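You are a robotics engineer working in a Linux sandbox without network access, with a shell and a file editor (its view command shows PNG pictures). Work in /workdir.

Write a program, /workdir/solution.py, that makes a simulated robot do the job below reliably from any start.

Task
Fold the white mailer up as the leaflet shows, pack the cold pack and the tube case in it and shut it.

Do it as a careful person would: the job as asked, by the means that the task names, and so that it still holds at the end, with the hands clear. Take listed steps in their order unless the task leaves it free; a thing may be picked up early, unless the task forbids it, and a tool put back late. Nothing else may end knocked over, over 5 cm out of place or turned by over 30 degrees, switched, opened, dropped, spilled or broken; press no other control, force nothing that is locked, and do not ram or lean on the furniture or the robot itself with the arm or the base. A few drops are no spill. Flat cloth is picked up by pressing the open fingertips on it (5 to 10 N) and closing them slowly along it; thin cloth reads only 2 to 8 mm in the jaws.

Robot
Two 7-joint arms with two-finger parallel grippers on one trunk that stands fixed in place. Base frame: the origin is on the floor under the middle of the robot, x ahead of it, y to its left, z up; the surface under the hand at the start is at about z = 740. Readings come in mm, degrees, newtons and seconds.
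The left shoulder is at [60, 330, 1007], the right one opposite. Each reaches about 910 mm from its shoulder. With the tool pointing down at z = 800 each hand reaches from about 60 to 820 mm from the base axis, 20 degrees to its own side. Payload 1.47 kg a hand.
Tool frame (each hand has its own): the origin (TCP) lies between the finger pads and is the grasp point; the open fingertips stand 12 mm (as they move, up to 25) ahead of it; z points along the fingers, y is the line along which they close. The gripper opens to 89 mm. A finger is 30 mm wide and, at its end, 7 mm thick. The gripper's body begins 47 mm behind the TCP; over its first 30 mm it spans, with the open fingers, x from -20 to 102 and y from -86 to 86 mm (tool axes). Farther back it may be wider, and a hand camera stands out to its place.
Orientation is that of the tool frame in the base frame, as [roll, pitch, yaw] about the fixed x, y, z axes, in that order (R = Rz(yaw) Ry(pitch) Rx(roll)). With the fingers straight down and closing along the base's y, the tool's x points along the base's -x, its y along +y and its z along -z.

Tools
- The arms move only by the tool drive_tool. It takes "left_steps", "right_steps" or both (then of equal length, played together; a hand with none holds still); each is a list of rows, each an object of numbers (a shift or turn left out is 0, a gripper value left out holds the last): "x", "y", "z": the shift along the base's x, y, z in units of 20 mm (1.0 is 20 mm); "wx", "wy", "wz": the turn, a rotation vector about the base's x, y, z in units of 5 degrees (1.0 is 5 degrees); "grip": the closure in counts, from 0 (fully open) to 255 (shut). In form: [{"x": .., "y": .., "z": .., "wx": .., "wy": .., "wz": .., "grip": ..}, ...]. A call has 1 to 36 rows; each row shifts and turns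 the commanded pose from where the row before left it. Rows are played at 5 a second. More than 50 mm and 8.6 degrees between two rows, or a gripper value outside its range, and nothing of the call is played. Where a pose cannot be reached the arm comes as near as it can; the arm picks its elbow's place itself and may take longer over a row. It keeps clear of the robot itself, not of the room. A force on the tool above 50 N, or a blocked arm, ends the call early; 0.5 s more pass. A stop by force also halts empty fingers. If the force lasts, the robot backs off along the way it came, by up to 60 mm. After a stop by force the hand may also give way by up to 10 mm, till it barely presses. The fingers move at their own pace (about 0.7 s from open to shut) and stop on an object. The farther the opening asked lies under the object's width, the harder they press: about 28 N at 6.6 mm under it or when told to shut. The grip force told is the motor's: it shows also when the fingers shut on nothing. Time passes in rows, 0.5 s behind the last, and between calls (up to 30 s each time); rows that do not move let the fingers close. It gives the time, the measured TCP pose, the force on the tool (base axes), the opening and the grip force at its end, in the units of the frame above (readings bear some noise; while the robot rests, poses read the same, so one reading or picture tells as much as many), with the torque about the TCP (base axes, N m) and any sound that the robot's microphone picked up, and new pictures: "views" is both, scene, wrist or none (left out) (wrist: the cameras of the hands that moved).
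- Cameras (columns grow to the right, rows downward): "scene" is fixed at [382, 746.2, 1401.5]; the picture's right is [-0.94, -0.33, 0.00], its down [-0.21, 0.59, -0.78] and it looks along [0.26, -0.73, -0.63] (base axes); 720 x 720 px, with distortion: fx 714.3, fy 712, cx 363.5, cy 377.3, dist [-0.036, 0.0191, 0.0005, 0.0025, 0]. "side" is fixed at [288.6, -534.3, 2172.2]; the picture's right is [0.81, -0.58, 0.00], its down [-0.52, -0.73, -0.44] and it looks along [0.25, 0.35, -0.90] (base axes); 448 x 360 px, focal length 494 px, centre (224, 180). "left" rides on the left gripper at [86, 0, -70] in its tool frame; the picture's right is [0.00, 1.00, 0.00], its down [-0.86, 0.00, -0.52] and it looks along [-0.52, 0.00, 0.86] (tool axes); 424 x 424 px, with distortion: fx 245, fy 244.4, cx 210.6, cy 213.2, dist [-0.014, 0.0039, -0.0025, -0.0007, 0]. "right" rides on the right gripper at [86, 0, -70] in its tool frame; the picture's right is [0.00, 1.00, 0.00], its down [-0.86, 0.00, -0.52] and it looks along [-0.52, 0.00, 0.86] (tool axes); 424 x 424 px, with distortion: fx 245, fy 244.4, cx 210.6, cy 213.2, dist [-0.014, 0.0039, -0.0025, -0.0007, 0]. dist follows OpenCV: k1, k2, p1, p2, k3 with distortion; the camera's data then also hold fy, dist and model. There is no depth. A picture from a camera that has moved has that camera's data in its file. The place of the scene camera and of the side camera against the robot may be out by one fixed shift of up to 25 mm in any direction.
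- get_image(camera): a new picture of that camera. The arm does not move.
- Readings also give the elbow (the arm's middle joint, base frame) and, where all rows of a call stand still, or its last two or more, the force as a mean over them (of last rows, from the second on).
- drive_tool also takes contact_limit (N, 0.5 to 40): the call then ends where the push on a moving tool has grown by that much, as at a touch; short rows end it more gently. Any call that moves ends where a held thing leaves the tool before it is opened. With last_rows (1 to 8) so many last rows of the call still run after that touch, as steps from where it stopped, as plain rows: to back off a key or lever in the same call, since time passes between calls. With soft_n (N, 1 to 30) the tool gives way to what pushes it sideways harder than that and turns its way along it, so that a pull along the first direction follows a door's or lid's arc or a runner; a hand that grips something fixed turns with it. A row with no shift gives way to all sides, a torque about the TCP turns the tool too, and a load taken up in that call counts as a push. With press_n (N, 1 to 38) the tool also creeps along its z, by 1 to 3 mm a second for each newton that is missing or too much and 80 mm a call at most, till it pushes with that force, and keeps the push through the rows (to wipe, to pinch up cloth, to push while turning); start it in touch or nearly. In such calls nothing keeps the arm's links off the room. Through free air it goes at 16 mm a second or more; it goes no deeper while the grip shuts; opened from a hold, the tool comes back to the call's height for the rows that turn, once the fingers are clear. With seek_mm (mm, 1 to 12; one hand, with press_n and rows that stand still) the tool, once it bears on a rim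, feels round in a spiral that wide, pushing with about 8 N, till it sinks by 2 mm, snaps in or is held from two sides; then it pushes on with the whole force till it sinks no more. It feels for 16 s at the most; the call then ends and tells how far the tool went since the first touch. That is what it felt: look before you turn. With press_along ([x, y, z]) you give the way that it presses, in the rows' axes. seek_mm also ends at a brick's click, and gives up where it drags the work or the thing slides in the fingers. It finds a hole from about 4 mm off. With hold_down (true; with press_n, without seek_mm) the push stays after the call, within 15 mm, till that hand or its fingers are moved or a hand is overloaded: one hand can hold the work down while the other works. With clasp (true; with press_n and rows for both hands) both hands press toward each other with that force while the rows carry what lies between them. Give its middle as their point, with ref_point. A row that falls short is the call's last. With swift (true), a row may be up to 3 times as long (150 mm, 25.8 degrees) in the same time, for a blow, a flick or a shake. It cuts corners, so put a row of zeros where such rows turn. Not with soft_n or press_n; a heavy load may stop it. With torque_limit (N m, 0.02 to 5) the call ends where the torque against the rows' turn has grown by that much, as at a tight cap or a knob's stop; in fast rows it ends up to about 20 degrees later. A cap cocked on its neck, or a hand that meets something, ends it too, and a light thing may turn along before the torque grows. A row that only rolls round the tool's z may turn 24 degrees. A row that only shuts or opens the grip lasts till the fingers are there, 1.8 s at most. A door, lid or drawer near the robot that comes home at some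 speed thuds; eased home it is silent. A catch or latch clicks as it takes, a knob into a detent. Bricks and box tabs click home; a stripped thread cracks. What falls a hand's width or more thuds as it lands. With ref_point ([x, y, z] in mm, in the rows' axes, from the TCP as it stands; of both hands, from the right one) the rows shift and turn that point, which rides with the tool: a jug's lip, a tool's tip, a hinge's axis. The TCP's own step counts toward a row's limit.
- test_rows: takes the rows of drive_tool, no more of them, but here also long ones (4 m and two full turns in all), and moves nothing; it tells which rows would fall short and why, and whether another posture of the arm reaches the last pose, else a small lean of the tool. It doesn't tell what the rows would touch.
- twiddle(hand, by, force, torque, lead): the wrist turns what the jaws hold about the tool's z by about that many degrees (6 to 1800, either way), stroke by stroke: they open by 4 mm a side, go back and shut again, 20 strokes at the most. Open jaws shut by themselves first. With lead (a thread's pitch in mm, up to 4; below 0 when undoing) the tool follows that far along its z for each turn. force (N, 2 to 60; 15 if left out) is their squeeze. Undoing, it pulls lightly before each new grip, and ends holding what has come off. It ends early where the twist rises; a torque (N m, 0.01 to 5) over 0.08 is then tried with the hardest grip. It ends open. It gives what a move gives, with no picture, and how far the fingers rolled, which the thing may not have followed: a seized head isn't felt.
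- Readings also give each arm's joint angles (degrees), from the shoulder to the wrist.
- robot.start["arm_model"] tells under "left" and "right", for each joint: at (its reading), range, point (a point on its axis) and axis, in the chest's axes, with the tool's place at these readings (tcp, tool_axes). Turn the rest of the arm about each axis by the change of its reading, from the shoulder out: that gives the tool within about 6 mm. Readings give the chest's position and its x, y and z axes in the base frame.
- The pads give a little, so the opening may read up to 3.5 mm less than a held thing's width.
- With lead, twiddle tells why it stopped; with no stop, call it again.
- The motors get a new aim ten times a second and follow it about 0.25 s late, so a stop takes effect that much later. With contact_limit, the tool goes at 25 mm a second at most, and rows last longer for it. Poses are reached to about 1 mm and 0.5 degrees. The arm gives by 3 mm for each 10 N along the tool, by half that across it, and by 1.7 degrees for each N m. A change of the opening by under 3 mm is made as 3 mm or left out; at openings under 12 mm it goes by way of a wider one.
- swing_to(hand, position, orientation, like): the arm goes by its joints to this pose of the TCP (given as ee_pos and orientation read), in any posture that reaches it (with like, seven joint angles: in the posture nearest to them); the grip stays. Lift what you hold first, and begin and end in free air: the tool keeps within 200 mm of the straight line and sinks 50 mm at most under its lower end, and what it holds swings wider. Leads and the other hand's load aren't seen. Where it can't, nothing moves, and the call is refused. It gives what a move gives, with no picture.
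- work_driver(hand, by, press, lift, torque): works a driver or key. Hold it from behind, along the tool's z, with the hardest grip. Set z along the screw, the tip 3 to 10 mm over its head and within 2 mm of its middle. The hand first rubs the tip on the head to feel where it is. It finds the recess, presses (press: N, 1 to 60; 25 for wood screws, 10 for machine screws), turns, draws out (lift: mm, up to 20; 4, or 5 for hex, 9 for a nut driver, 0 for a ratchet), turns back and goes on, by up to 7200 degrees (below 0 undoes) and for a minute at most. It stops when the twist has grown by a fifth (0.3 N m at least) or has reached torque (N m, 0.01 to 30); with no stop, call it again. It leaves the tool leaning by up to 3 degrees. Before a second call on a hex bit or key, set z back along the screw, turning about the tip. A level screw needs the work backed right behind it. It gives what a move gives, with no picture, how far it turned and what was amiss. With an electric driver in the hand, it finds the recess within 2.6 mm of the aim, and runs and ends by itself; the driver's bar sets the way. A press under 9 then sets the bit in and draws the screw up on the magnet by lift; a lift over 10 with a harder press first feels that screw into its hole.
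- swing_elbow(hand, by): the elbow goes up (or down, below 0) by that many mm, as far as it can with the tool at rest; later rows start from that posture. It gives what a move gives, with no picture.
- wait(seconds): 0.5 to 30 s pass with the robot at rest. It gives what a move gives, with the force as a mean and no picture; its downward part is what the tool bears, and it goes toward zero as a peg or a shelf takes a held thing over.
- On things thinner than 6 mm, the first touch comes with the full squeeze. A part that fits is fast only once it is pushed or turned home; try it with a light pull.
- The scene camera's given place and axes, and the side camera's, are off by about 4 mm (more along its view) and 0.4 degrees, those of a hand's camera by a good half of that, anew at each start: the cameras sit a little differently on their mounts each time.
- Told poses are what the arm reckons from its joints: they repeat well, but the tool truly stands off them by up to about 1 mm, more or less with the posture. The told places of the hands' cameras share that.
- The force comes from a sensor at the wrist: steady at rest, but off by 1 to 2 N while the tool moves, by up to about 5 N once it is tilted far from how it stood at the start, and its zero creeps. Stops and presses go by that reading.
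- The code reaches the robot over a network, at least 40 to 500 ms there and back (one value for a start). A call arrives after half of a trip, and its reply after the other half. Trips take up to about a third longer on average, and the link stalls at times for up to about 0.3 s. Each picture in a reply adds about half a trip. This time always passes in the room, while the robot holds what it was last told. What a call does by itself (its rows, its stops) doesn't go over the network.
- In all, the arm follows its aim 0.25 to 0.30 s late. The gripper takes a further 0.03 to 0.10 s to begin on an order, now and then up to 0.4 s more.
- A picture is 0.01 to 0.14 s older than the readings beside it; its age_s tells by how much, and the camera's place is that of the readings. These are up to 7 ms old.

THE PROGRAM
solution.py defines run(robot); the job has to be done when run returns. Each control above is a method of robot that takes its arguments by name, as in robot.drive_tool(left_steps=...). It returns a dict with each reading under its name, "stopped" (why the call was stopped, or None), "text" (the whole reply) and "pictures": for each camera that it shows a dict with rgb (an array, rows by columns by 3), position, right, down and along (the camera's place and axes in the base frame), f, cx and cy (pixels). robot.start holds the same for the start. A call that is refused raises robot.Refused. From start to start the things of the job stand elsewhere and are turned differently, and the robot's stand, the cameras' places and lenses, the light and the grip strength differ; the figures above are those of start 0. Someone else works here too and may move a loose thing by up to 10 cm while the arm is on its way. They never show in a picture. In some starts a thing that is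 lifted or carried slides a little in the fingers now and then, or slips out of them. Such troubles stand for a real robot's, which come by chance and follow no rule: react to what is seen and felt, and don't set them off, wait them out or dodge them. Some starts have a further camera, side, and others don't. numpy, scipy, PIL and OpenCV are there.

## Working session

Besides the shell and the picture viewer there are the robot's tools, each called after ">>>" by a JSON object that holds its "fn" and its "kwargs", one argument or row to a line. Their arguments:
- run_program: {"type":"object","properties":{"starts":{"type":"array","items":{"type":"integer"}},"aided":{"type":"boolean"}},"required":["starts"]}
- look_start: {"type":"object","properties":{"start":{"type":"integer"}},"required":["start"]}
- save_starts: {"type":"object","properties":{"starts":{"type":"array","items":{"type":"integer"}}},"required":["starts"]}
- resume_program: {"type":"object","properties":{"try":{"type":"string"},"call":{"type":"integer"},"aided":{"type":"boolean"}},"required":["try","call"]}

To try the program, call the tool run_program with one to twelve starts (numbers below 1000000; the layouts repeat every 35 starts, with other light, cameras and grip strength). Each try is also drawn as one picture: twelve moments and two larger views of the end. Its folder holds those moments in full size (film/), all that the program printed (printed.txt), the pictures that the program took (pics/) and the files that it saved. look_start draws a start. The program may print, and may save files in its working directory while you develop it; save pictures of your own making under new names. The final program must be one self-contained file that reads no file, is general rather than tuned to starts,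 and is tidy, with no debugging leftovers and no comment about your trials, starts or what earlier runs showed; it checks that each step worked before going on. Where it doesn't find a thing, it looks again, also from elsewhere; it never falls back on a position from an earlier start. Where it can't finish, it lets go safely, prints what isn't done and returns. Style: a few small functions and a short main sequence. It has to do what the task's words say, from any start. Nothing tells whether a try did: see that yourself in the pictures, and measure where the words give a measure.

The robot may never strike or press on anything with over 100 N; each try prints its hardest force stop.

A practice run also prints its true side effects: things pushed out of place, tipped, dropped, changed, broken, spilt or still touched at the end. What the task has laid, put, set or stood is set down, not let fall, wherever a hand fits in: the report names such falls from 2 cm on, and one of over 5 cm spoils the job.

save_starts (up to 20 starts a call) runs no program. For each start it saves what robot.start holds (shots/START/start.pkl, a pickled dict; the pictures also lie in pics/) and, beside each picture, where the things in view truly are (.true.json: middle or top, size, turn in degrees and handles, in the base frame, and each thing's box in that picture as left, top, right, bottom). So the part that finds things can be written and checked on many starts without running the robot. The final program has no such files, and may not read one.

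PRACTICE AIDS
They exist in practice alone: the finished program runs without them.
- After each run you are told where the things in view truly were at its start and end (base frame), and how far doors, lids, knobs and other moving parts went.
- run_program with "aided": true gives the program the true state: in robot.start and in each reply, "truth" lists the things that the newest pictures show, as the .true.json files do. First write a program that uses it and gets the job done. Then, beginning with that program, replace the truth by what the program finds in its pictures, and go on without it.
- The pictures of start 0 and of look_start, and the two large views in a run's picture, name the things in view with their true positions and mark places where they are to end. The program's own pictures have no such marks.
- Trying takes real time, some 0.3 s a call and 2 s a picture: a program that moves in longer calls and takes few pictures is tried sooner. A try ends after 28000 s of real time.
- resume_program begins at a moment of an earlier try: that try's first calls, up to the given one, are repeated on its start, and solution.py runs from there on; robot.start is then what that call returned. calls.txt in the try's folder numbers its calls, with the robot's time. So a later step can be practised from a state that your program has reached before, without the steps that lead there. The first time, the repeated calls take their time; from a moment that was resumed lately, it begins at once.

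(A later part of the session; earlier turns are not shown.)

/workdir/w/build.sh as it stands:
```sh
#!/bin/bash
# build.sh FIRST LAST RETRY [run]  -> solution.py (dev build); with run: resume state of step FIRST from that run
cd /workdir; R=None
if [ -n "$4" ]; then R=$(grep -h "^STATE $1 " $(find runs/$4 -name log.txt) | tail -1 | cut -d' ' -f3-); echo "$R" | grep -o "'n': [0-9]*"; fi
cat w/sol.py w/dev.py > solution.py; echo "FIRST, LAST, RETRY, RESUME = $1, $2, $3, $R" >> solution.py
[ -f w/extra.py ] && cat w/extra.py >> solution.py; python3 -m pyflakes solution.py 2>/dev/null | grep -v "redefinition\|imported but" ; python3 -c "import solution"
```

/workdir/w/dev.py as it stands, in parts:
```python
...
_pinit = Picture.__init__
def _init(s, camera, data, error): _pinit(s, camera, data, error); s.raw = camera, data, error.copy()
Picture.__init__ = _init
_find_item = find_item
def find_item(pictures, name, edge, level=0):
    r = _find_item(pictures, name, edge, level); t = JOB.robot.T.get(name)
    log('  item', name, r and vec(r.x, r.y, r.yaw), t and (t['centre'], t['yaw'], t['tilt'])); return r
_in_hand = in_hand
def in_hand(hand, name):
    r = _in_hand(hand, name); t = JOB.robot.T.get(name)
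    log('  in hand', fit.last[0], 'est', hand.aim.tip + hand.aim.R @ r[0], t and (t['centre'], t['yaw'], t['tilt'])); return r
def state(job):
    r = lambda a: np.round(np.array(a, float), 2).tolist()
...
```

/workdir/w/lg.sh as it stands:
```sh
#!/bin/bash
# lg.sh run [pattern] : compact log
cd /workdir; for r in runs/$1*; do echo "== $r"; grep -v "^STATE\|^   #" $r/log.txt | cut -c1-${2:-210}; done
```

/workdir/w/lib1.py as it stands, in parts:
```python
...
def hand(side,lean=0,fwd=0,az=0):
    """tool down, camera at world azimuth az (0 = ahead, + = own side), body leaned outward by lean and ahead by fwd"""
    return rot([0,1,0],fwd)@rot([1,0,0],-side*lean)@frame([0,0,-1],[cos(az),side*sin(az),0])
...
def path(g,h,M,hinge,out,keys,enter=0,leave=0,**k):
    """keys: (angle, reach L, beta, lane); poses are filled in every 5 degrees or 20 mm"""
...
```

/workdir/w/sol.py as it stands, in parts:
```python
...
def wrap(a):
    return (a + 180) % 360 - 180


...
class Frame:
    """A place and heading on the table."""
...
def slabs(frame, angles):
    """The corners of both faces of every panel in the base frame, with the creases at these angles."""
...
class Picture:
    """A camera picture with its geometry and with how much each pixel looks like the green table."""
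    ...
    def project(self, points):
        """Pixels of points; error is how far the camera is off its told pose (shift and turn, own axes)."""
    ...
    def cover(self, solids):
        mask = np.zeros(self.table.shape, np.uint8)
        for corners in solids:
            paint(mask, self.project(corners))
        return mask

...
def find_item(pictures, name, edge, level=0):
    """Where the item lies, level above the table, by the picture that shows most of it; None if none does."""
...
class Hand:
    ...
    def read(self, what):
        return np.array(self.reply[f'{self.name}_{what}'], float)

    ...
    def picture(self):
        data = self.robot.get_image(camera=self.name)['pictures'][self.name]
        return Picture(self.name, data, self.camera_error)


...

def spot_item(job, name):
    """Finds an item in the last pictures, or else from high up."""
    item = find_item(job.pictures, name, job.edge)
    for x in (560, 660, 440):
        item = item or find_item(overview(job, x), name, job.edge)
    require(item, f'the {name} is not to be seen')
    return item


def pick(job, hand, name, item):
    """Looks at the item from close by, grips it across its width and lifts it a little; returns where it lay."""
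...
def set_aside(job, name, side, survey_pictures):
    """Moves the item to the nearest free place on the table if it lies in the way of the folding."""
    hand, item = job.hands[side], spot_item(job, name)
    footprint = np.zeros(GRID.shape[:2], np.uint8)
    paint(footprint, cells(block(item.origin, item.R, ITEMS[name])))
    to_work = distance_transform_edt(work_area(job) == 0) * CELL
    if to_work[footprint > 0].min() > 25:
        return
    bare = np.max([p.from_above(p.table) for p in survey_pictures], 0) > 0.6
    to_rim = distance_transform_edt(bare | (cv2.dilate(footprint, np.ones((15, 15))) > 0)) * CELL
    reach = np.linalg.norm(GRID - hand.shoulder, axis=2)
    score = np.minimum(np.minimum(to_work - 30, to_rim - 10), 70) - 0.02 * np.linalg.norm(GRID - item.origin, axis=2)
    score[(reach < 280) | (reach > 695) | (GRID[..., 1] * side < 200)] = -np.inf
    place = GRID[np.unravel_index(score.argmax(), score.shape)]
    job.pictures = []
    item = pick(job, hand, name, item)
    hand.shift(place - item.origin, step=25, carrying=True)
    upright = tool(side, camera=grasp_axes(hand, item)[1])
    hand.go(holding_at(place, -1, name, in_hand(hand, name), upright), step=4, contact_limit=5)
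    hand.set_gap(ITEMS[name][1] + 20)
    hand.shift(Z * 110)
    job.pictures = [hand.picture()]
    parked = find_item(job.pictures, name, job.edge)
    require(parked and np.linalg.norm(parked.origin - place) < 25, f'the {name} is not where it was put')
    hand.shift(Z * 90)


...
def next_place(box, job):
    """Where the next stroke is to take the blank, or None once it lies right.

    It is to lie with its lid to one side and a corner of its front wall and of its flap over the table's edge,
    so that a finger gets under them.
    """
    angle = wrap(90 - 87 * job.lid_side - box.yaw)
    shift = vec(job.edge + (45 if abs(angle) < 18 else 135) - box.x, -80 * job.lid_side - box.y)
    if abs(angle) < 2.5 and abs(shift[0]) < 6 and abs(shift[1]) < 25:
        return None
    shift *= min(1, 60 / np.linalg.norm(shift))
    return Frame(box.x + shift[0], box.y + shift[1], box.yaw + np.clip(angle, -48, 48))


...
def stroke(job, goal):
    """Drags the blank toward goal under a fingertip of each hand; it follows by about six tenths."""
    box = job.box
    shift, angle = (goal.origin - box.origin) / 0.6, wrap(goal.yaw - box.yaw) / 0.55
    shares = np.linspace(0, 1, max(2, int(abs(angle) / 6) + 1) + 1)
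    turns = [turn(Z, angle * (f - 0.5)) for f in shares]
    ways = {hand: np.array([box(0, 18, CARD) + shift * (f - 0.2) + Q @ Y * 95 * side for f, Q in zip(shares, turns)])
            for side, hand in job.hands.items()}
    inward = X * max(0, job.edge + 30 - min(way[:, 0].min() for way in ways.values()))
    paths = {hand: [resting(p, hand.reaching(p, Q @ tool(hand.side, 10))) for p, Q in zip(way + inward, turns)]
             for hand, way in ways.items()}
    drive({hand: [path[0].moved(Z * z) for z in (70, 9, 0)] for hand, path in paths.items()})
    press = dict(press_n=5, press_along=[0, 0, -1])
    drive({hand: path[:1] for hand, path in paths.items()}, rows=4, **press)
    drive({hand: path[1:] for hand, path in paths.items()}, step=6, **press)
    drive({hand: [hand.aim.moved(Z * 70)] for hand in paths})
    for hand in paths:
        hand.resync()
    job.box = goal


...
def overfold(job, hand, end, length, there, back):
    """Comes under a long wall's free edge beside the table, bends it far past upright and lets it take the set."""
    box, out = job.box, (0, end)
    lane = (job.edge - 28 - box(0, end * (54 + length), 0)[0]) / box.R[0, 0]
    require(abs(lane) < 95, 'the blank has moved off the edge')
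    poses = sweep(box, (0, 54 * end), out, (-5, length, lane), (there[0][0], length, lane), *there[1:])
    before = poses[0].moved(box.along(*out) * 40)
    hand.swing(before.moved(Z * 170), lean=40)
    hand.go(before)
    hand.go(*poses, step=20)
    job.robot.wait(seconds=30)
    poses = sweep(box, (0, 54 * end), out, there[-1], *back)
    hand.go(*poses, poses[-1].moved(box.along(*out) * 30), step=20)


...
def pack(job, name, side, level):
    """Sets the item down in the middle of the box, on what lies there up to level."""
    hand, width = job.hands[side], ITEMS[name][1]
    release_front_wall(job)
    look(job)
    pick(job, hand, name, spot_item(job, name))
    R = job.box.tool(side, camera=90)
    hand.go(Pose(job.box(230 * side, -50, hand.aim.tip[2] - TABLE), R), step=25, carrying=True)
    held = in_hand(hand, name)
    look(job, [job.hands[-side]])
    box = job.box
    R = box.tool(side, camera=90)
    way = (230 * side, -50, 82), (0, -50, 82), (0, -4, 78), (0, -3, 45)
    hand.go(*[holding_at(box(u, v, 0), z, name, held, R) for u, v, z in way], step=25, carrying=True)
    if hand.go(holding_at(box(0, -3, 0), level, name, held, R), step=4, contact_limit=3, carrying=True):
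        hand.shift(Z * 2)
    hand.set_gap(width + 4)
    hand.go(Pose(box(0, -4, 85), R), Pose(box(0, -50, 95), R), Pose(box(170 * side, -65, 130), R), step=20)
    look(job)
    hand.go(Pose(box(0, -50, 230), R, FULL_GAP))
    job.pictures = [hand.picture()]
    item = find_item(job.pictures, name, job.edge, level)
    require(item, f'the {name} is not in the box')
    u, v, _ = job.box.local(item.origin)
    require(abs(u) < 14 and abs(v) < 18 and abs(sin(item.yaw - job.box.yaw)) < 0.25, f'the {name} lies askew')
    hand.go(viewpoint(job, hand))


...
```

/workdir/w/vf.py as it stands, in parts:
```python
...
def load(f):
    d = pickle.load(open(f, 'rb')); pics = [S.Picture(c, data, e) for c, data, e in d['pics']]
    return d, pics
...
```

View /workdir/runs/050_start3/film.png

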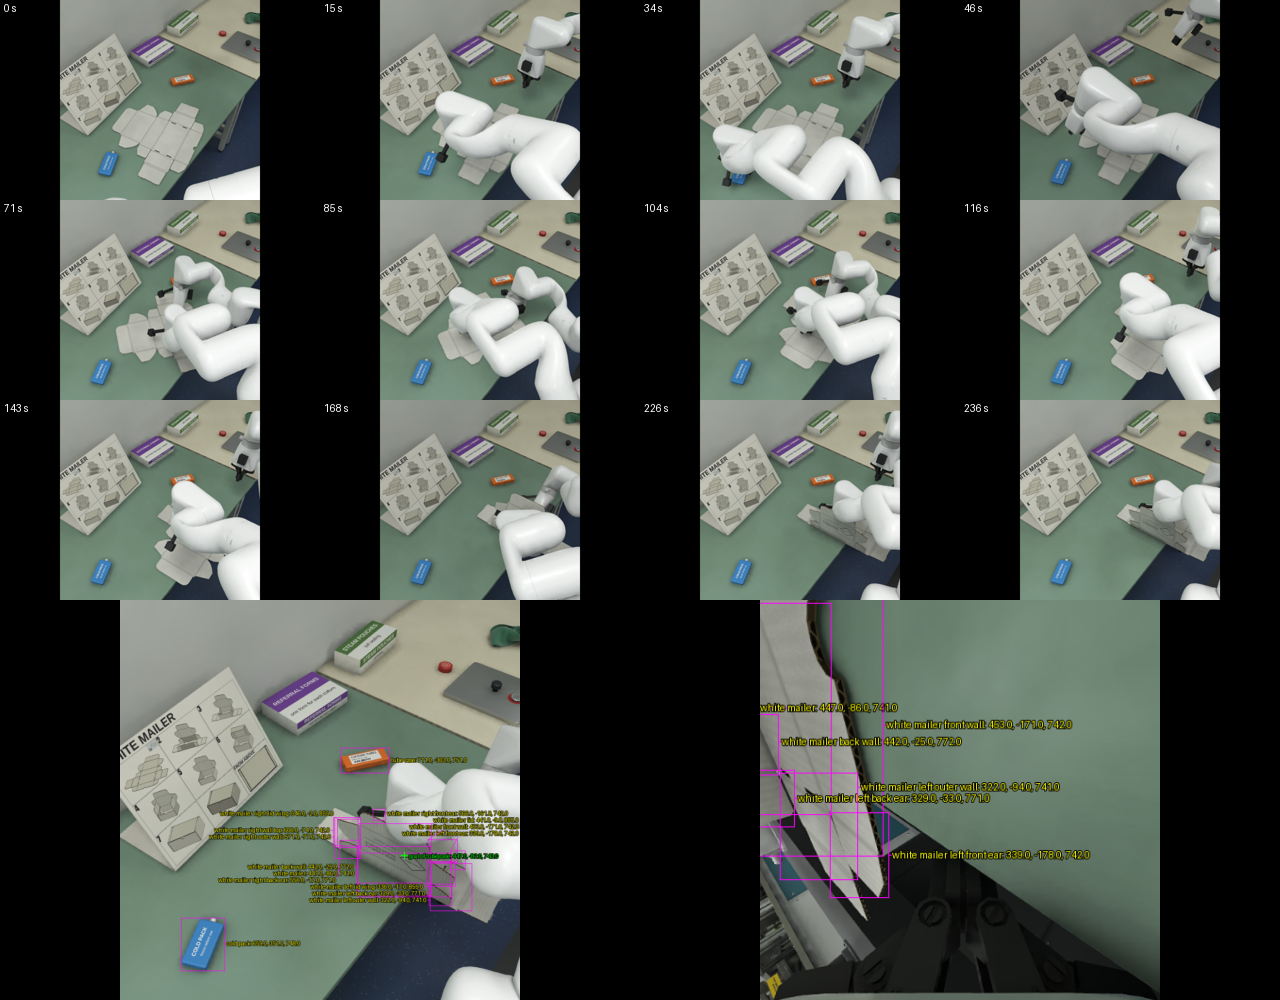

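```bash
cd /workdir && python3 - <<'E'
s=open('w/sol.py').read()
s=s.replace("job.edge + (45 if abs(angle) < 18 else 135)","job.edge + (38 if abs(angle) < 18 else 135)")
s=s.replace("lane = (job.edge - 28 - box","lane = (job.edge - 37 - box")
s=s.replace("(goal.origin - box.origin) / 0.6, wrap(goal.yaw - box.yaw) / 0.55","(goal.origin - box.origin) / 0.72, wrap(goal.yaw - box.yaw) / 0.58")
s=s.replace("it follows by about six tenths","the blank lags behind them")
s=s.replace('''def spot_item(job, name):
    """Finds an item in the last pictures, or else from high up."""
    item = find_item(job.pictures, name, job.edge)''','''def spot_item(job, name, pictures):
    """Finds an item in these pictures, or else from high up."""
    item = find_item(pictures, name, job.edge)''')
s=s.replace("job.hands[side], spot_item(job, name)\n","job.hands[side], spot_item(job, name, survey_pictures)\n")
s=s.replace("pick(job, hand, name, spot_item(job, name))","pick(job, hand, name, spot_item(job, name, job.pictures))")
s=s.replace("    job.pictures = []\n    item = pick","    item = pick")
s=s.replace('''    job.pictures = [hand.picture()]
    parked = find_item(job.pictures, name, job.edge)''','''    parked = find_item([hand.picture()], name, job.edge)''')
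open('w/sol.py','w').write(s)
d=open('w/dev.py').read()
d=d.replace('''    r = _find_item(pictures, name, edge, level); t = JOB.robot.T.get(name)
''','''    r = _find_item(pictures, name, edge, level); t = JOB.robot.T.get(name)
    if len(pictures) == 1: pickle.dump(dict(pics=[p.raw for p in pictures], name=name, edge=edge, level=level, truth=t), open('item%03d.pkl' % JOB.robot.n, 'wb'))
''')
d=d.replace('''    r = _in_hand(hand, name); t = JOB.robot.T.get(name)
''','''    r = _in_hand(hand, name); t = JOB.robot.T.get(name)
    pickle.dump(dict(pics=[Picture.last], name=name, aim=tuple(hand.aim), truth=t), open('hand%03d.pkl' % JOB.robot.n, 'wb'))
''')
d=d.replace("s.raw = camera, data, error.copy()","Picture.last = s.raw = camera, data, error.copy()")
open('w/dev.py','w').write(d)
E
w/build.sh 0 14 False
```

```text
(no output)
```

>>> {"fn": "run_program", "kwargs": {
  "starts": [3,4],
  "aided": true
}}

```text
start 3: the program ran to its end; ended at 328 s after 114 calls; force stops 0; side effects: mailer front is still touched; picture: runs/051_start3/film.png
truly, at the start (base frame, mm): white mailer middle [531.0, 42.0, 741.0], turned -79.0 degrees; cold pack middle [663.0, 307.0, 748.0], turned -65.0 degrees; white mailer inside top [535.0, 43.0, 743.0], turned -79.0 degrees; tube case middle [711.0, -303.0, 751.0], turned -125.0 degrees
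truly, at the end (base frame, mm): white mailer middle [493.0, 0.0, 741.0], turned 90.0 degrees; cold pack middle [650.0, 353.0, 748.0], turned -65.0 degrees; white mailer inside top [489.0, 0.0, 743.0], turned 90.0 degrees; tube case middle [711.0, -303.0, 751.0], turned -125.0 degrees; white mailer front wall middle [547.0, 0.0, 773.0], turned to 90.5 degrees (shut 90.0, open 0.0); white mailer right front ear middle [546.0, 114.0, 772.0], turned to -1.0 degrees (shut 90.0, open 0.0); white mailer right outer wall middle [492.0, 125.0, 742.0], turned to 0.1 degrees (shut 90.0, open 0.0); white mailer back wall middle [429.0, -1.0, 772.0], turned to 72.6 degrees (shut 90.0, open 0.0); white mailer left front ear middle [524.0, -93.0, 771.0], turned to 82.7 degrees (shut 90.0, open 0.0); white mailer right back ear middle [429.0, 113.0, 770.0], turned to -0.9 degrees (shut 90.0, open 0.0); white mailer right wall top middle [492.0, 160.0, 742.0], turned to -0.0 degrees (shut 90.0, open 0.0); white mailer left back ear middle [453.0, -89.0, 777.0], turned to 93.1 degrees (shut 90.0, open 0.0); white mailer lid middle [404.0, -1.0, 852.0], turned to -0.4 degrees (shut 90.0, open 0.0); white mailer right lid wing middle [403.0, 104.0, 852.0], turned to 0.2 degrees (shut 90.0, open 0.0); white mailer left lid wing middle [404.0, -106.0, 852.0], turned to -1.0 degrees (shut 90.0, open 0.0); white mailer right inner wall middle [491.0, 194.0, 742.0], turned to -0.0 degrees (shut 90.0, open 0.0)
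truly, parts that move: white mailer left inner wall turns from 90 (shut) to 0 (open) degrees: 0 at the start, 0 to 0 on the way, -0 at the end; white mailer left wall top turns from 90 (shut) to 0 (open) degrees: 0 at the start, 0 to 0 on the way, -0 at the end; white mailer left back ear turns from 90 (shut) to 0 (open) degrees: 0 at the start, -11.1 to 167.3 on the way, 93.1 at the end; white mailer left outer wall turns from 90 (shut) to 0 (open) degrees: -0 at the start, -0.5 to -0 on the way, 0 at the end; white mailer left lid wing turns from 90 (shut) to 0 (open) degrees: 0 at the start, -1.1 to 0.2 on the way, -1 at the end; white mailer left front ear turns from 90 (shut) to 0 (open) degrees: -0 at the start, -7.9 to 160.3 on the way, 82.7 at the end; white mailer back wall turns from 90 (shut) to 0 (open) degrees: -0 at the start, -0.1 to 140.2 on the way, 72.6 at the end; white mailer lid turns from 90 (shut) to 0 (open) degrees: -0 at the start, -0.4 to 5.6 on the way, -0.4 at the end
solution.py:161: RuntimeWarning: invalid value encountered in cast
  cv2.fillConvexPoly(canvas, np.round(hull * 16).astype(np.int32), 1, shift=4)
FAIL ['STEP 5 fold_ears call 99 t 294.3'] Trouble('the mailer does not look as it should') | look(job, back=0, slack=4)

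start 4: the program ran to its end; ended at 16 s after 11 calls; force stops 0; side effects: none; picture: runs/051_start4/film.png
truly, at the start (base frame, mm): white mailer middle [406.0, -47.0, 741.0], turned -76.0 degrees; cold pack middle [601.0, 326.0, 748.0], turned 172.0 degrees; white mailer inside top [410.0, -46.0, 743.0], turned -76.0 degrees; tube case middle [483.0, -349.0, 751.0], turned -6.0 degrees; white mailer right inner wall middle [454.0, -235.0, 741.0], turned to 0.0 degrees (shut 90.0, open 0.0); white mailer right wall top middle [446.0, -201.0, 741.0], turned to 0.0 degrees (shut 90.0, open 0.0); white mailer right front ear middle [353.0, -178.0, 741.0], turned to -0.0 degrees (shut 90.0, open 0.0); white mailer right outer wall middle [437.0, -168.0, 741.0], turned to -0.0 degrees (shut 90.0, open 0.0); white mailer left outer wall middle [375.0, 74.0, 741.0], turned to -0.0 degrees (shut 90.0, open 0.0); white mailer left wall top middle [366.0, 108.0, 741.0], turned to 0.0 degrees (shut 90.0, open 0.0); white mailer left inner wall middle [357.0, 141.0, 741.0], turned to 0.0 degrees (shut 90.0, open 0.0); white mailer left back ear middle [459.0, 85.0, 741.0], turned to 0.0 degrees (shut 90.0, open 0.0); white mailer left front ear middle [296.0, 42.0, 741.0], turned to -0.0 degrees (shut 90.0, open 0.0); white mailer right back ear middle [516.0, -136.0, 741.0], turned to 0.0 degrees (shut 90.0, open 0.0); white mailer front wall middle [323.0, -68.0, 741.0], turned to 0.0 degrees (shut 90.0, open 0.0); white mailer back wall middle [489.0, -25.0, 741.0], turned to -0.0 degrees (shut 90.0, open 0.0)
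truly, at the end (base frame, mm): white mailer middle [406.0, -47.0, 741.0], turned -76.0 degrees; cold pack middle [601.0, 326.0, 748.0], turned 172.0 degrees; white mailer inside top [410.0, -46.0, 743.0], turned -76.0 degrees; tube case middle [483.0, -349.0, 751.0], turned -6.0 degrees; white mailer left inner wall middle [357.0, 141.0, 741.0], turned to 0.0 degrees (shut 90.0, open 0.0); white mailer left wall top middle [366.0, 108.0, 741.0], turned to 0.0 degrees (shut 90.0, open 0.0); white mailer right front ear middle [353.0, -178.0, 741.0], turned to -0.0 degrees (shut 90.0, open 0.0); white mailer right inner wall middle [454.0, -235.0, 741.0], turned to 0.0 degrees (shut 90.0, open 0.0); white mailer right wall top middle [446.0, -201.0, 741.0], turned to 0.0 degrees (shut 90.0, open 0.0); white mailer left outer wall middle [375.0, 74.0, 741.0], turned to -0.0 degrees (shut 90.0, open 0.0); white mailer right outer wall middle [437.0, -168.0, 741.0], turned to -0.0 degrees (shut 90.0, open 0.0); white mailer left back ear middle [459.0, 85.0, 741.0], turned to 0.0 degrees (shut 90.0, open 0.0); white mailer left front ear middle [296.0, 42.0, 741.0], turned to -0.0 degrees (shut 90.0, open 0.0); white mailer right back ear middle [516.0, -136.0, 741.0], turned to 0.0 degrees (shut 90.0, open 0.0); white mailer left lid wing middle [544.0, 98.0, 741.0], turned to 0.0 degrees (shut 90.0, open 0.0); white mailer front wall middle [323.0, -68.0, 741.0], turned to 0.0 degrees (shut 90.0, open 0.0)
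truly, parts that move: white mailer right inner wall turns from 90 (shut) to 0 (open) degrees: 0 at the start, 0 to 0 on the way, 0 at the end; white mailer right wall top turns from 90 (shut) to 0 (open) degrees: 0 at the start, 0 to 0 on the way, 0 at the end; white mailer right front ear turns from 90 (shut) to 0 (open) degrees: -0 at the start, -0 to -0 on the way, -0 at the end; white mailer right outer wall turns from 90 (shut) to 0 (open) degrees: -0 at the start, -0 to -0 on the way, -0 at the end; white mailer left outer wall turns from 90 (shut) to 0 (open) degrees: -0 at the start, -0 to -0 on the way, -0 at the end; white mailer left wall top turns from 90 (shut) to 0 (open) degrees: 0 at the start, 0 to 0 on the way, 0 at the end; white mailer left inner wall turns from 90 (shut) to 0 (open) degrees: 0 at the start, 0 to 0 on the way, 0 at the end; white mailer left back ear turns from 90 (shut) to 0 (open) degrees: 0 at the start, 0 to 0 on the way, 0 at the end
FAIL [] IndexError('index 0 is out of bounds for axis 0 with size 0') | weights=wgt)
```

```bash
cd /workdir && w/lg.sh 051 170 | grep -v "^  File\|^    " | grep -v "^truth"; grep -B6 -A6 "FAIL" runs/051_start4/log.txt | cut -c1-170 | tail -8; ls runs/051_start3/fit11*; python3 w/vf.py runs/051_start3/fit11*_4.pkl runs/051_start4/fit005_15.pkl
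```

```text
== runs/051_start3
  fit #5 ok [532.6  44.6 281.2] moved [0.6 0.6 1.2] err [1.6 2.6 0.2] sd [0.4 0.6 0.2] n 189 sh 0.002 
  fit #8 ok [529.5  46.4 281.2] moved [-3.1  1.8  0.1] err [-1.5  4.4  0.2] sd [0.4 0.5 0.1] n 229 sh 0.001 
survey [530.3  43.  281.4] edge 393.5 s 1 [array([-0.4,  3.1,  0.7,  0. ,  0.2,  0. ]), array([-0.8,  1.9,  6.4,  0.2, -0.3,  0.1])]
STEP 0 set_aside call 8 t 14.9
  item cold pack [653.8 294.9 122.2] None
  item cold pack [663.7 305.3 115.4] ([663.0, 307.0, 748.0], -65.0, 0)
  in hand [-2.5  5.5  3.3] est [653.1 345.8 755.6] ([652.0, 349.0, 764.0], -65.0, 0)
  item cold pack [651.3 351.6 115.4] ([650.0, 353.0, 748.0], -65.0, 0)
STEP 1 set_aside call 22 t 37.8
  item tube case [ 707.2 -303.5   54.7] ([711.0, -303.0, 751.0], -125.0, 0)
STEP 2 raise_back_wall call 22 t 37.8
  fit #27 ok [530.4  42.9 281.4] moved [ 0.  -0.1  0.1] err [-0.6  0.9  0.4] sd [0.3 0.3 0.1] n 317 sh 0.001 
  fit #35 ok [547.1 -28.3 331.8] moved [ 17.6 -11.2   2.3] err [ 0.1  0.7 -0.2] sd [0.5 0.3 0.1] n 302 sh 0.002 
  fit #42 ok [547.1 -85.  362.4] moved [18.5 -5.  -0.6] err [0.1 1.  0.4] sd [0.5 0.2 0.1] n 314 sh 0.002 
  fit #49 ok [486.7 -83.  360.9] moved [-0.5 -0.6 -2.1] err [ 0.7  1.  -0.1] sd [0.5 0.2 0.1] n 243 sh 0.001 
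  fit #56 ok [427.4 -80.9 362.5] moved [-4.1 -0.9 -0.5] err [1.4 0.1 0.5] sd [0.6 0.3 0.2] n 209 sh 0.001 
  fit #61 ok [428.1 -80.6 362.6] moved [0.7 0.3 0.1] err [1.1 0.4 0.6] sd [0.8 0.4 0.2] n 126 sh 0.000 
  fit #71 ok [430.4 -83.4 362.8] moved [ 2.2 -2.8  0.2] err [ 1.4  0.6 -0.2] sd [0.6 0.6 0.3] n 175 sh 0.002 BW=82/82
STEP 3 raise_front_wall call 71 t 192.0
  fit #77 ok [432.8 -84.7 362.7] moved [ 2.4 -1.3 -0. ] err [ 1.8  1.3 -0.3] sd [1.1 1.  0.4] n 81 sh 0.005 BW=78/79
  fit #89 ok [432.6 -83.4 361.3] moved [-0.2  1.3 -1.4] err [0.6 0.6 0.3] sd [0.7 0.8 0.3] n 143 sh 0.015 FW=83/82 BW=79/78
STEP 4 turn_to_bench call 89 t 267.8
  fit #99 ok [489.   -1.3  90.2] moved [ 0.4 -1.3  0.2] err [-0.  -0.3  0.2] sd [1.4 0.7 0.4] n 82 sh 0.000 FW=90/90 BW=77/75
STEP 5 fold_ears call 99 t 294.3
  fit #111 BAD [nan nan nan] moved [nan nan nan] err [nan nan nan] sd [nan nan nan] n 0 sh 0.000 
  fit #111 BAD [ 484.  -142.    84.3] moved [ -8.  -10.   -1.9] err  sd [1.3 3.8 0.5] n 32 sh 0.303 FW=90 BW=92 RFE=85 RBE=85
FAIL Traceback (most recent call last):
<run_path>.Trouble: the mailer does not look as it should

== runs/051_start4
  fit #5 ok [408.7 -42.7 284.1] moved [0.7 1.3 0.1] err [2.7 4.3 0.1] sd [0.5 0.9 0.2] n 151 sh 0.000 
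  fit #8 ok [405.  -44.2 284.5] moved [-3.7 -1.5  0.3] err [-1.   2.8  0.5] sd [0.4 0.6 0.1] n 234 sh 0.002 
FAIL Traceback (most recent call last):
IndexError: index 0 is out of bounds for axis 0 with size 0

  fit #8 ok [405.  -44.2 284.5] moved [-3.7 -1.5  0.3] err [-1.   2.8  0.5] sd [0.4 0.6 0.1] n 234 sh 0.002 
FAIL Traceback (most recent call last):
  File "solution.py", line 1176, in run
    attempt(job, survey); log('survey', vec(job.box.x, job.box.y, job.box.yaw), 'edge %.1f' % job.edge, 's', job.lid_side, [h.camera_error for h in job.hands.values()])
    ~~~~~~~^^^^^^^^^^^^^
  File "solution.py", line 1082, in attempt
    return step(job, *args)
  File "solution.py", line 549, in survey
runs/051_start3/fit111_15.pkl
runs/051_start3/fit111_4.pkl
[nan nan nan] [nan nan nan] 0 0.0 {}/workdir/w/sol.py:161: RuntimeWarning: invalid value encountered in cast
  cv2.fillConvexPoly(canvas, np.round(hull * 16).astype(np.int32), 1, shift=4)
/workdir/w/vf.py:22: RuntimeWarning: invalid value encountered in cast
  cv2.polylines(im, [np.round(h * 16).astype(np.int32)], True, (0, 0, 255), 1, cv2.LINE_AA, 4)
/workdir/w/sol.py:219: RuntimeWarning: invalid value encountered in cast
  counts = np.minimum(np.linalg.norm(pixels[j] - pixels[i], axis=1) // 4, 200).astype(int)
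Traceback (most recent call last):
  File "/workdir/w/vf.py", line 31, in <module>
    rows.append(draw(d, pics[-2:], model(v)) if len(pics) <= 2 else draw(d, pics, model(v), 0.75))
                ~~~~^^^^^^^^^^^^^^^^^^^^^^^^
  File "/workdir/w/vf.py", line 23, in draw
    for q in p.match(solids, 3)[4]: cv2.circle(im, tuple(np.round((q + .5) * k - .5).astype(int).tolist()), 1, (255, 0, 0), -1)
             ~~~~~~~^^^^^^^^^^^
  File "/workdir/w/sol.py", line 230, in match
    i, j, t, at, normal = self.silhouette(solids)
                          ~~~~~~~~~~~~~~~^^^^^^^^
  File "/workdir/w/sol.py", line 221, in silhouette
    i, j = np.repeat(i, counts), np.repeat(j, counts)
           ~~~~~~~~~^^^^^^^^^^^
ValueError: repeats may not contain negative values.
```

View /workdir/w/m.png

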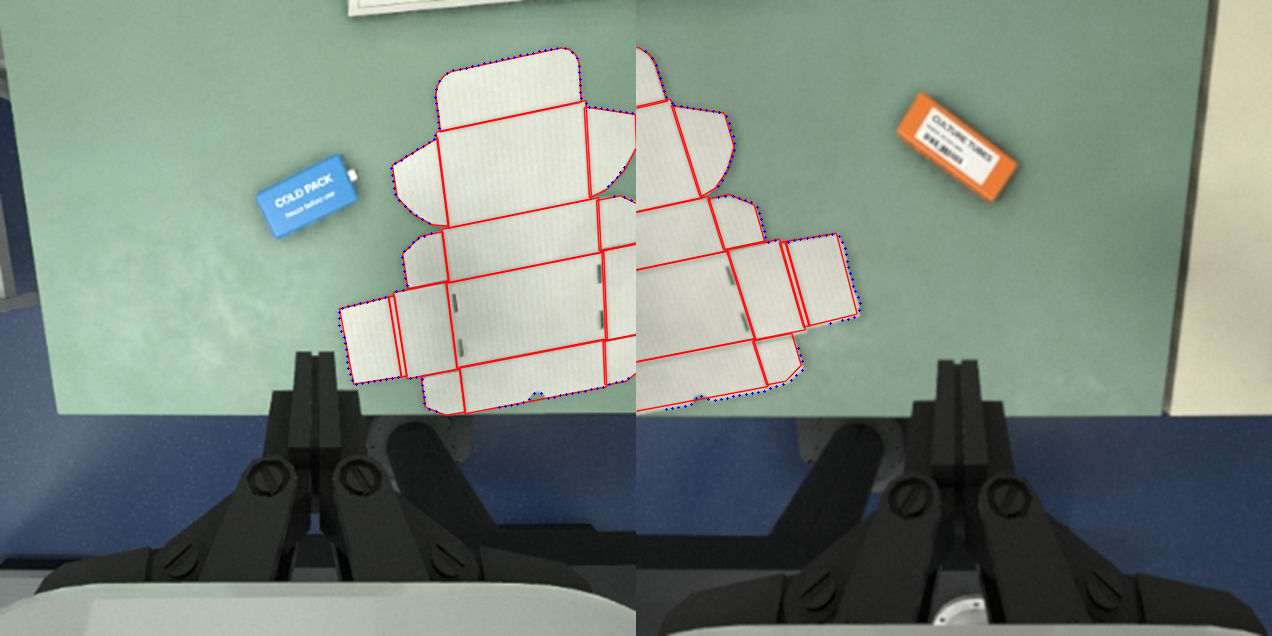

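```bash
cd /workdir && sed -i 's/good = (high - low > 0.5) \& (high > 0.7)/good = (high - low > 0.5) \& (high > 0.7) \& np.isfinite(found[:, 0])/' w/sol.py && python3 w/vf.py runs/051_start3/fit11*_4.pkl runs/051_start4/fit005_15.pkl runs/051_start4/fit008_15.pkl
```

```text
[492.6  -0.9  90.5] [1.1 0.7 0.4] 88 0.0008739425295392576 {'front wall': 90, 'back wall': 75, 'right front ear': 85, 'right back ear': 85}
[408.7 -42.7 284.1] [0.5 0.9 0.2] 151 0.00043718453161639047 {}
[405.  -44.2 284.5] [0.4 0.6 0.1] 234 0.001602539408601322 {}
```

View /workdir/w/m.png

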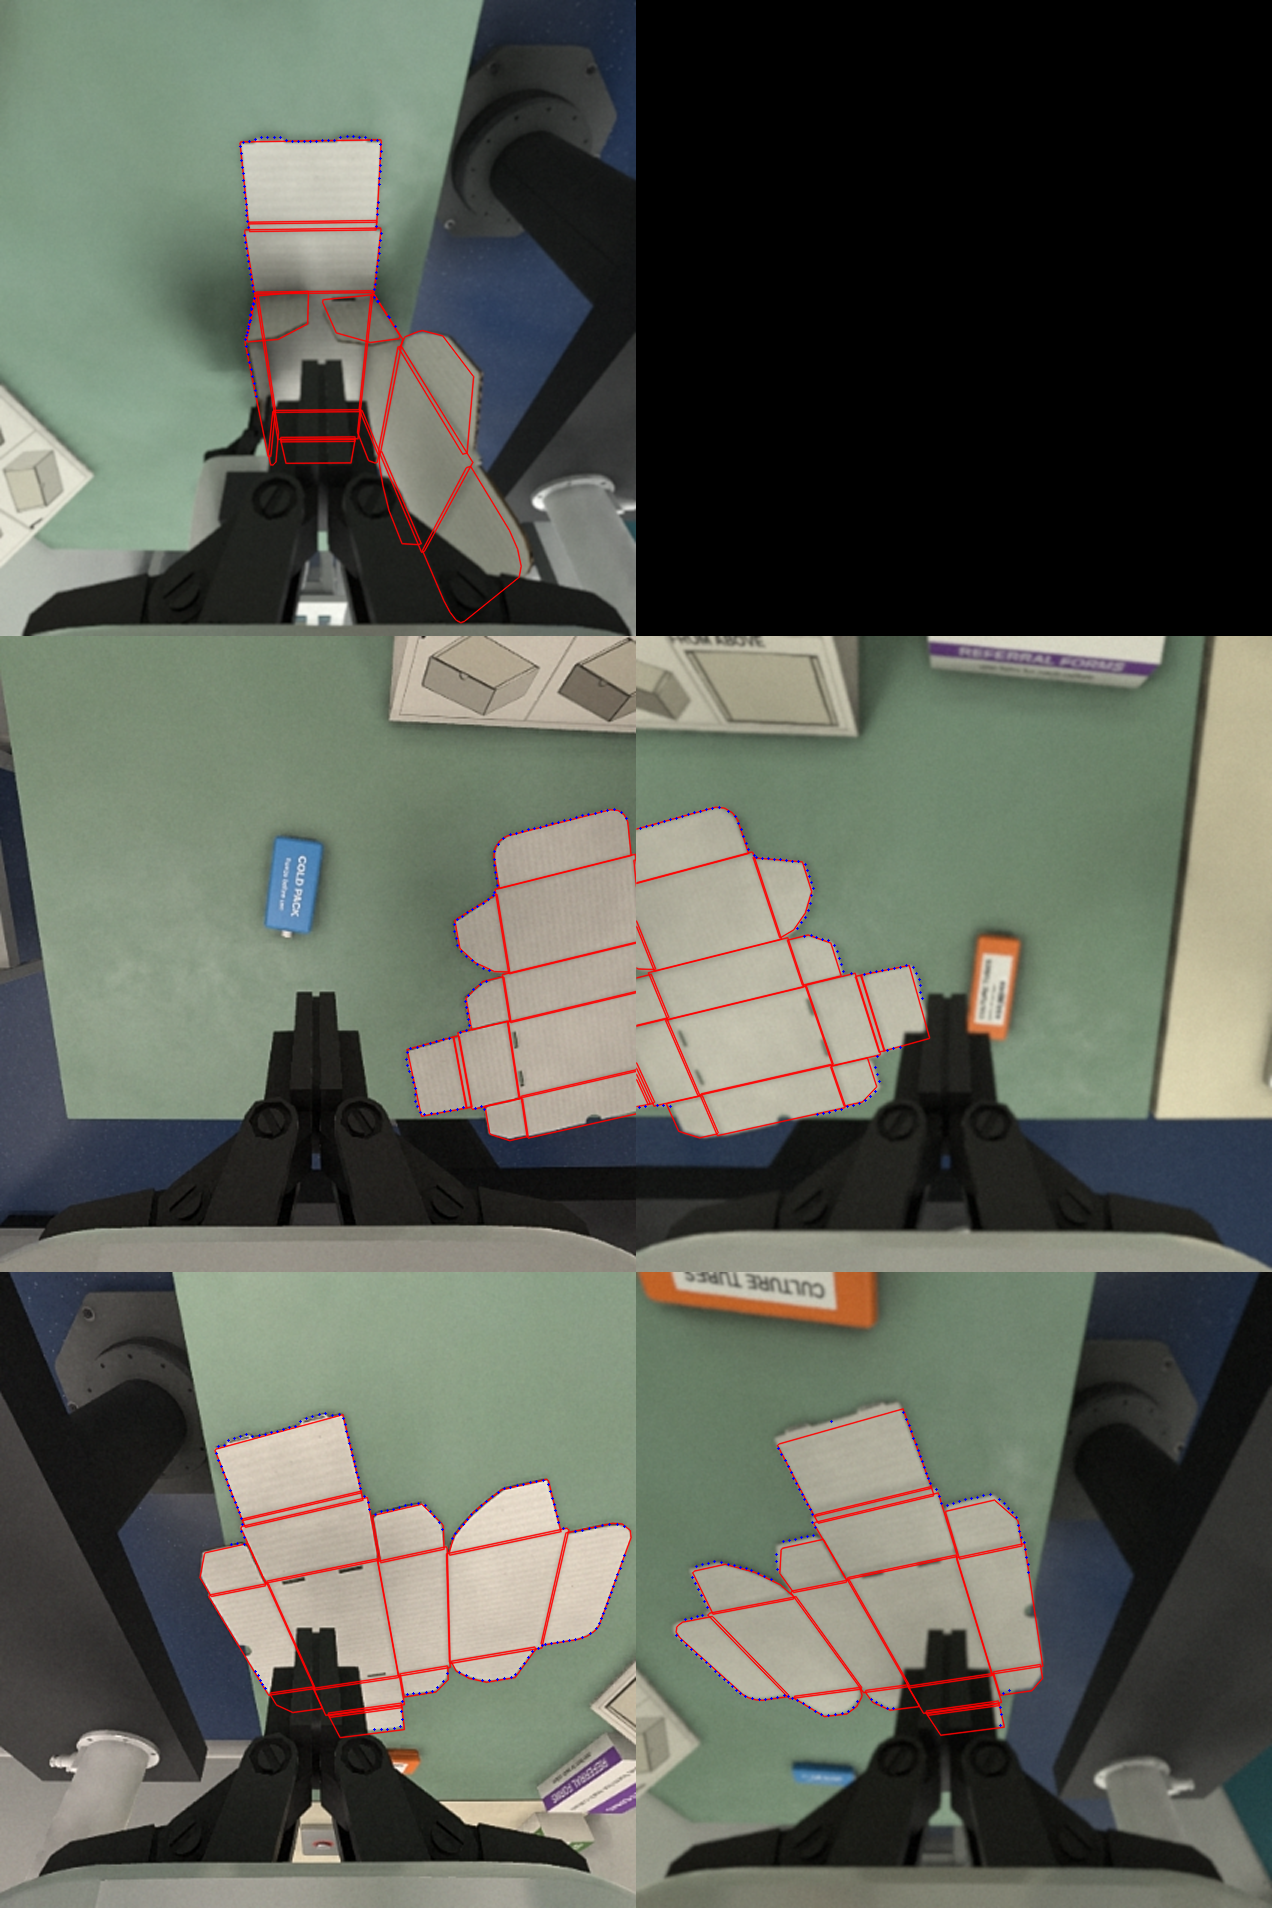

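```bash
cd /workdir && cat > w/t6.py <<'E'
import sys, pickle; sys.path.insert(0,'w')
import numpy as np, cv2, sol as S
ims=[]
for k in range(35):
    st=pickle.load(open(f'shots/{k}/start.pkl','rb'))
    for c in ('left','right'):
        d=st['pictures'][c]; rgb=np.asarray(d['rgb'],float); H,W=rgb.shape[:2]
        col=rgb[:, int(d['cx'])+50].mean(1); col=cv2.GaussianBlur(col[:,None],(0,0),1)[:,0]
        y=H-1
        while y>0 and col[y]>55: y-=1
        if k%3==0: print(k,c,(H,W),round(d['f']),'body at %.2f'%((y-d['cy'])/d['f']), end=' | ')
        if c=='left': ims.append(cv2.resize(np.array(d['rgb'])[...,::-1],(180,180),interpolation=cv2.INTER_AREA))
cv2.imwrite('w/m.png',np.vstack([np.hstack(ims[i:i+7]) for i in range(0,35,7)]))
E
python3 w/t6.py
```

```text
0 left (424, 424) 245 body at -0.32 | 0 right (424, 424) 245 body at 0.27 | 3 left (424, 424) 245 body at -0.87 | 3 right (424, 424) 245 body at -0.87 | 6 left (424, 424) 245 body at 0.10 | 6 right (424, 424) 245 body at 0.01 | 9 left (424, 424) 245 body at -0.87 | 9 right (424, 424) 245 body at -0.81 | 12 left (424, 424) 245 body at -0.87 | 12 right (424, 424) 245 body at 0.04 | 15 left (424, 424) 245 body at -0.87 | 15 right (424, 424) 245 body at -0.87 | 18 left (424, 424) 245 body at -0.87 | 18 right (424, 424) 245 body at -0.70 | 21 left (424, 424) 245 body at -0.87 | 21 right (424, 424) 245 body at -0.80 | 24 left (424, 424) 245 body at -0.87 | 24 right (424, 424) 245 body at -0.87 | 27 left (424, 424) 245 body at -0.87 | 27 right (424, 424) 245 body at -0.85 | 30 left (424, 424) 245 body at 0.10 | 30 right (424, 424) 245 body at 0.33 | 33 left (424, 424) 245 body at -0.87 | 33 right (424, 424) 245 body at -0.87 | 
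```

View /workdir/w/m.png

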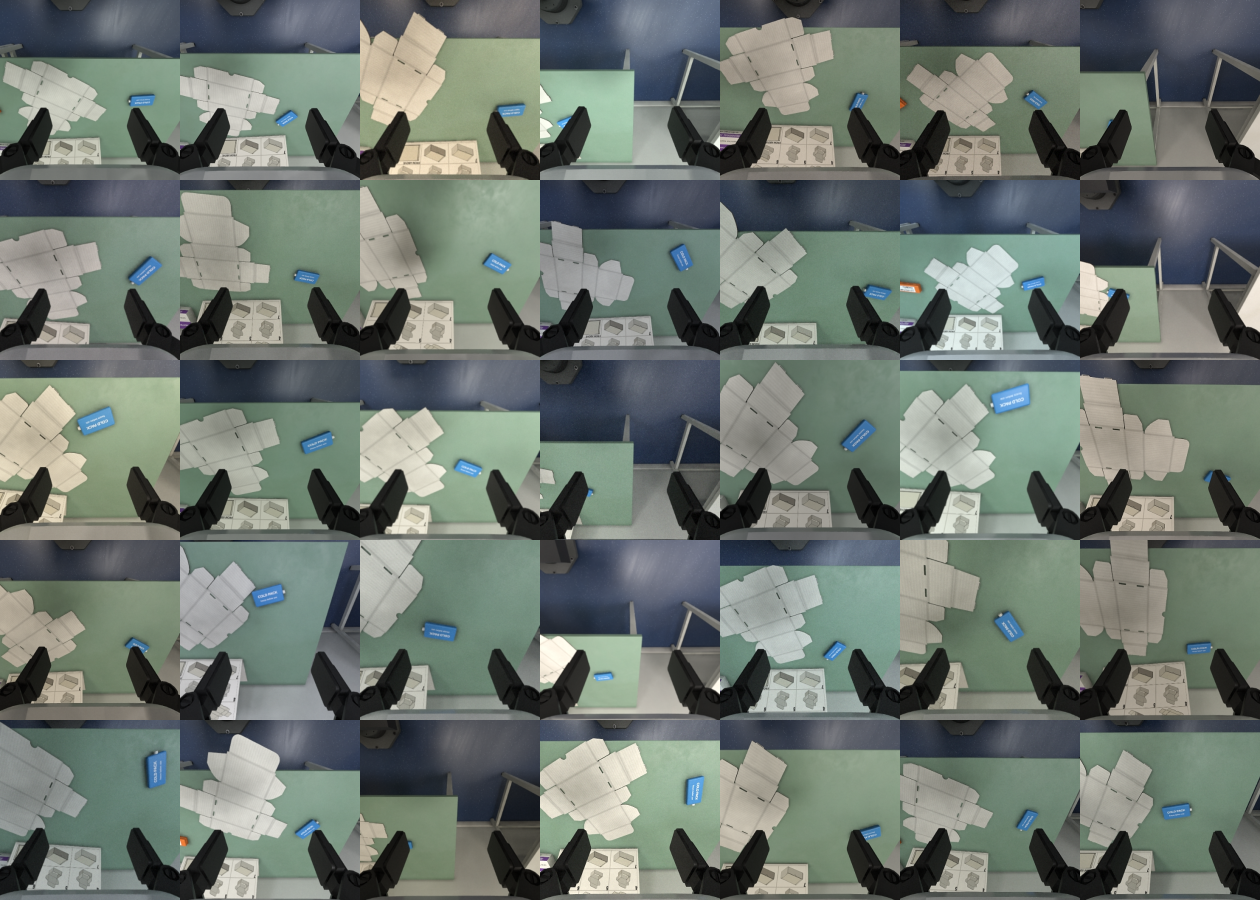

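```bash
cd /workdir && cat > w/t6.py <<'E'
import sys, pickle, json; sys.path.insert(0,'w')
import numpy as np, cv2, sol as S
np.set_printoptions(precision=2, suppress=True)
R={'card':[], 'floor':[], 'table':[], 'cold pack':[], 'tube case':[]}
for k in range(35):
    st=pickle.load(open(f'shots/{k}/start.pkl','rb'))
    for c in ('left','right'):
        d=st['pictures'][c]; p=S.Picture(c,d,np.zeros(6)); rgb=np.asarray(d['rgb'],float)
        t=p.table>0.85
        if t.sum()<3000: continue
        T=np.median(rgb[t],0); R['table'].append(T)
        tr={x['name']:x for x in (lambda j: j if isinstance(j,list) else j.get('things',j.get('truth')))(json.load(open(f'shots/{k}/pics/000_{c}.true.json')))}
        if 'white mailer' in tr:
            m=tr['white mailer']; mask=(p.cover(S.slabs(S.Frame(*m['centre'][:2],m['yaw']),{}))>0)&(rgb.mean(2)>60)
            if mask.sum()>2000: R['card'].append(np.median(rgb[mask],0)/T)
        for n in ('cold pack','tube case'):
            if p.colours[n].sum()>300: R[n].append(np.median(rgb[p.colours[n]],0)/T)
        px=p.project(np.array([[x,y,0.] for x in range(300,420,20) for y in range(-600,600,40)])); px=px[((px>0)&(px<420)).all(1)].astype(int)
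        v=rgb[px[:,1],px[:,0]]; v=v[p.table[px[:,1],px[:,0]]<0.1]
        if len(v)>30: R['floor'].append(np.median(v,0)/T)
for n,v in R.items(): print(n,len(v),*np.percentile(v,[0,10,50,90,100],axis=0))
E
python3 w/t6.py
```

```text
card 59 [1.38 1.14 1.24] [1.42 1.18 1.28] [1.58 1.31 1.44] [1.73 1.43 1.58] [1.92 1.58 1.75]
floor 46 [0.33 0.34 0.54] [0.37 0.37 0.56] [0.56 0.52 0.74] [0.8  0.71 0.93] [0.98 0.85 1.07]
table 70 [ 85. 101.  86.] [ 97.  118.9  99.8] [114.  134.5 115.5] [135.8 163.  142. ] [165. 193. 167.]
cold pack 33 [0.52 0.83 1.37] [0.53 0.85 1.4 ] [0.56 0.89 1.48] [0.62 0.96 1.58] [0.73 1.07 1.71]
tube case 33 [1.07 0.48 0.3 ] [1.39 0.61 0.35] [1.67 0.76 0.41] [1.79 0.81 0.44] [1.84 0.84 0.49]
```

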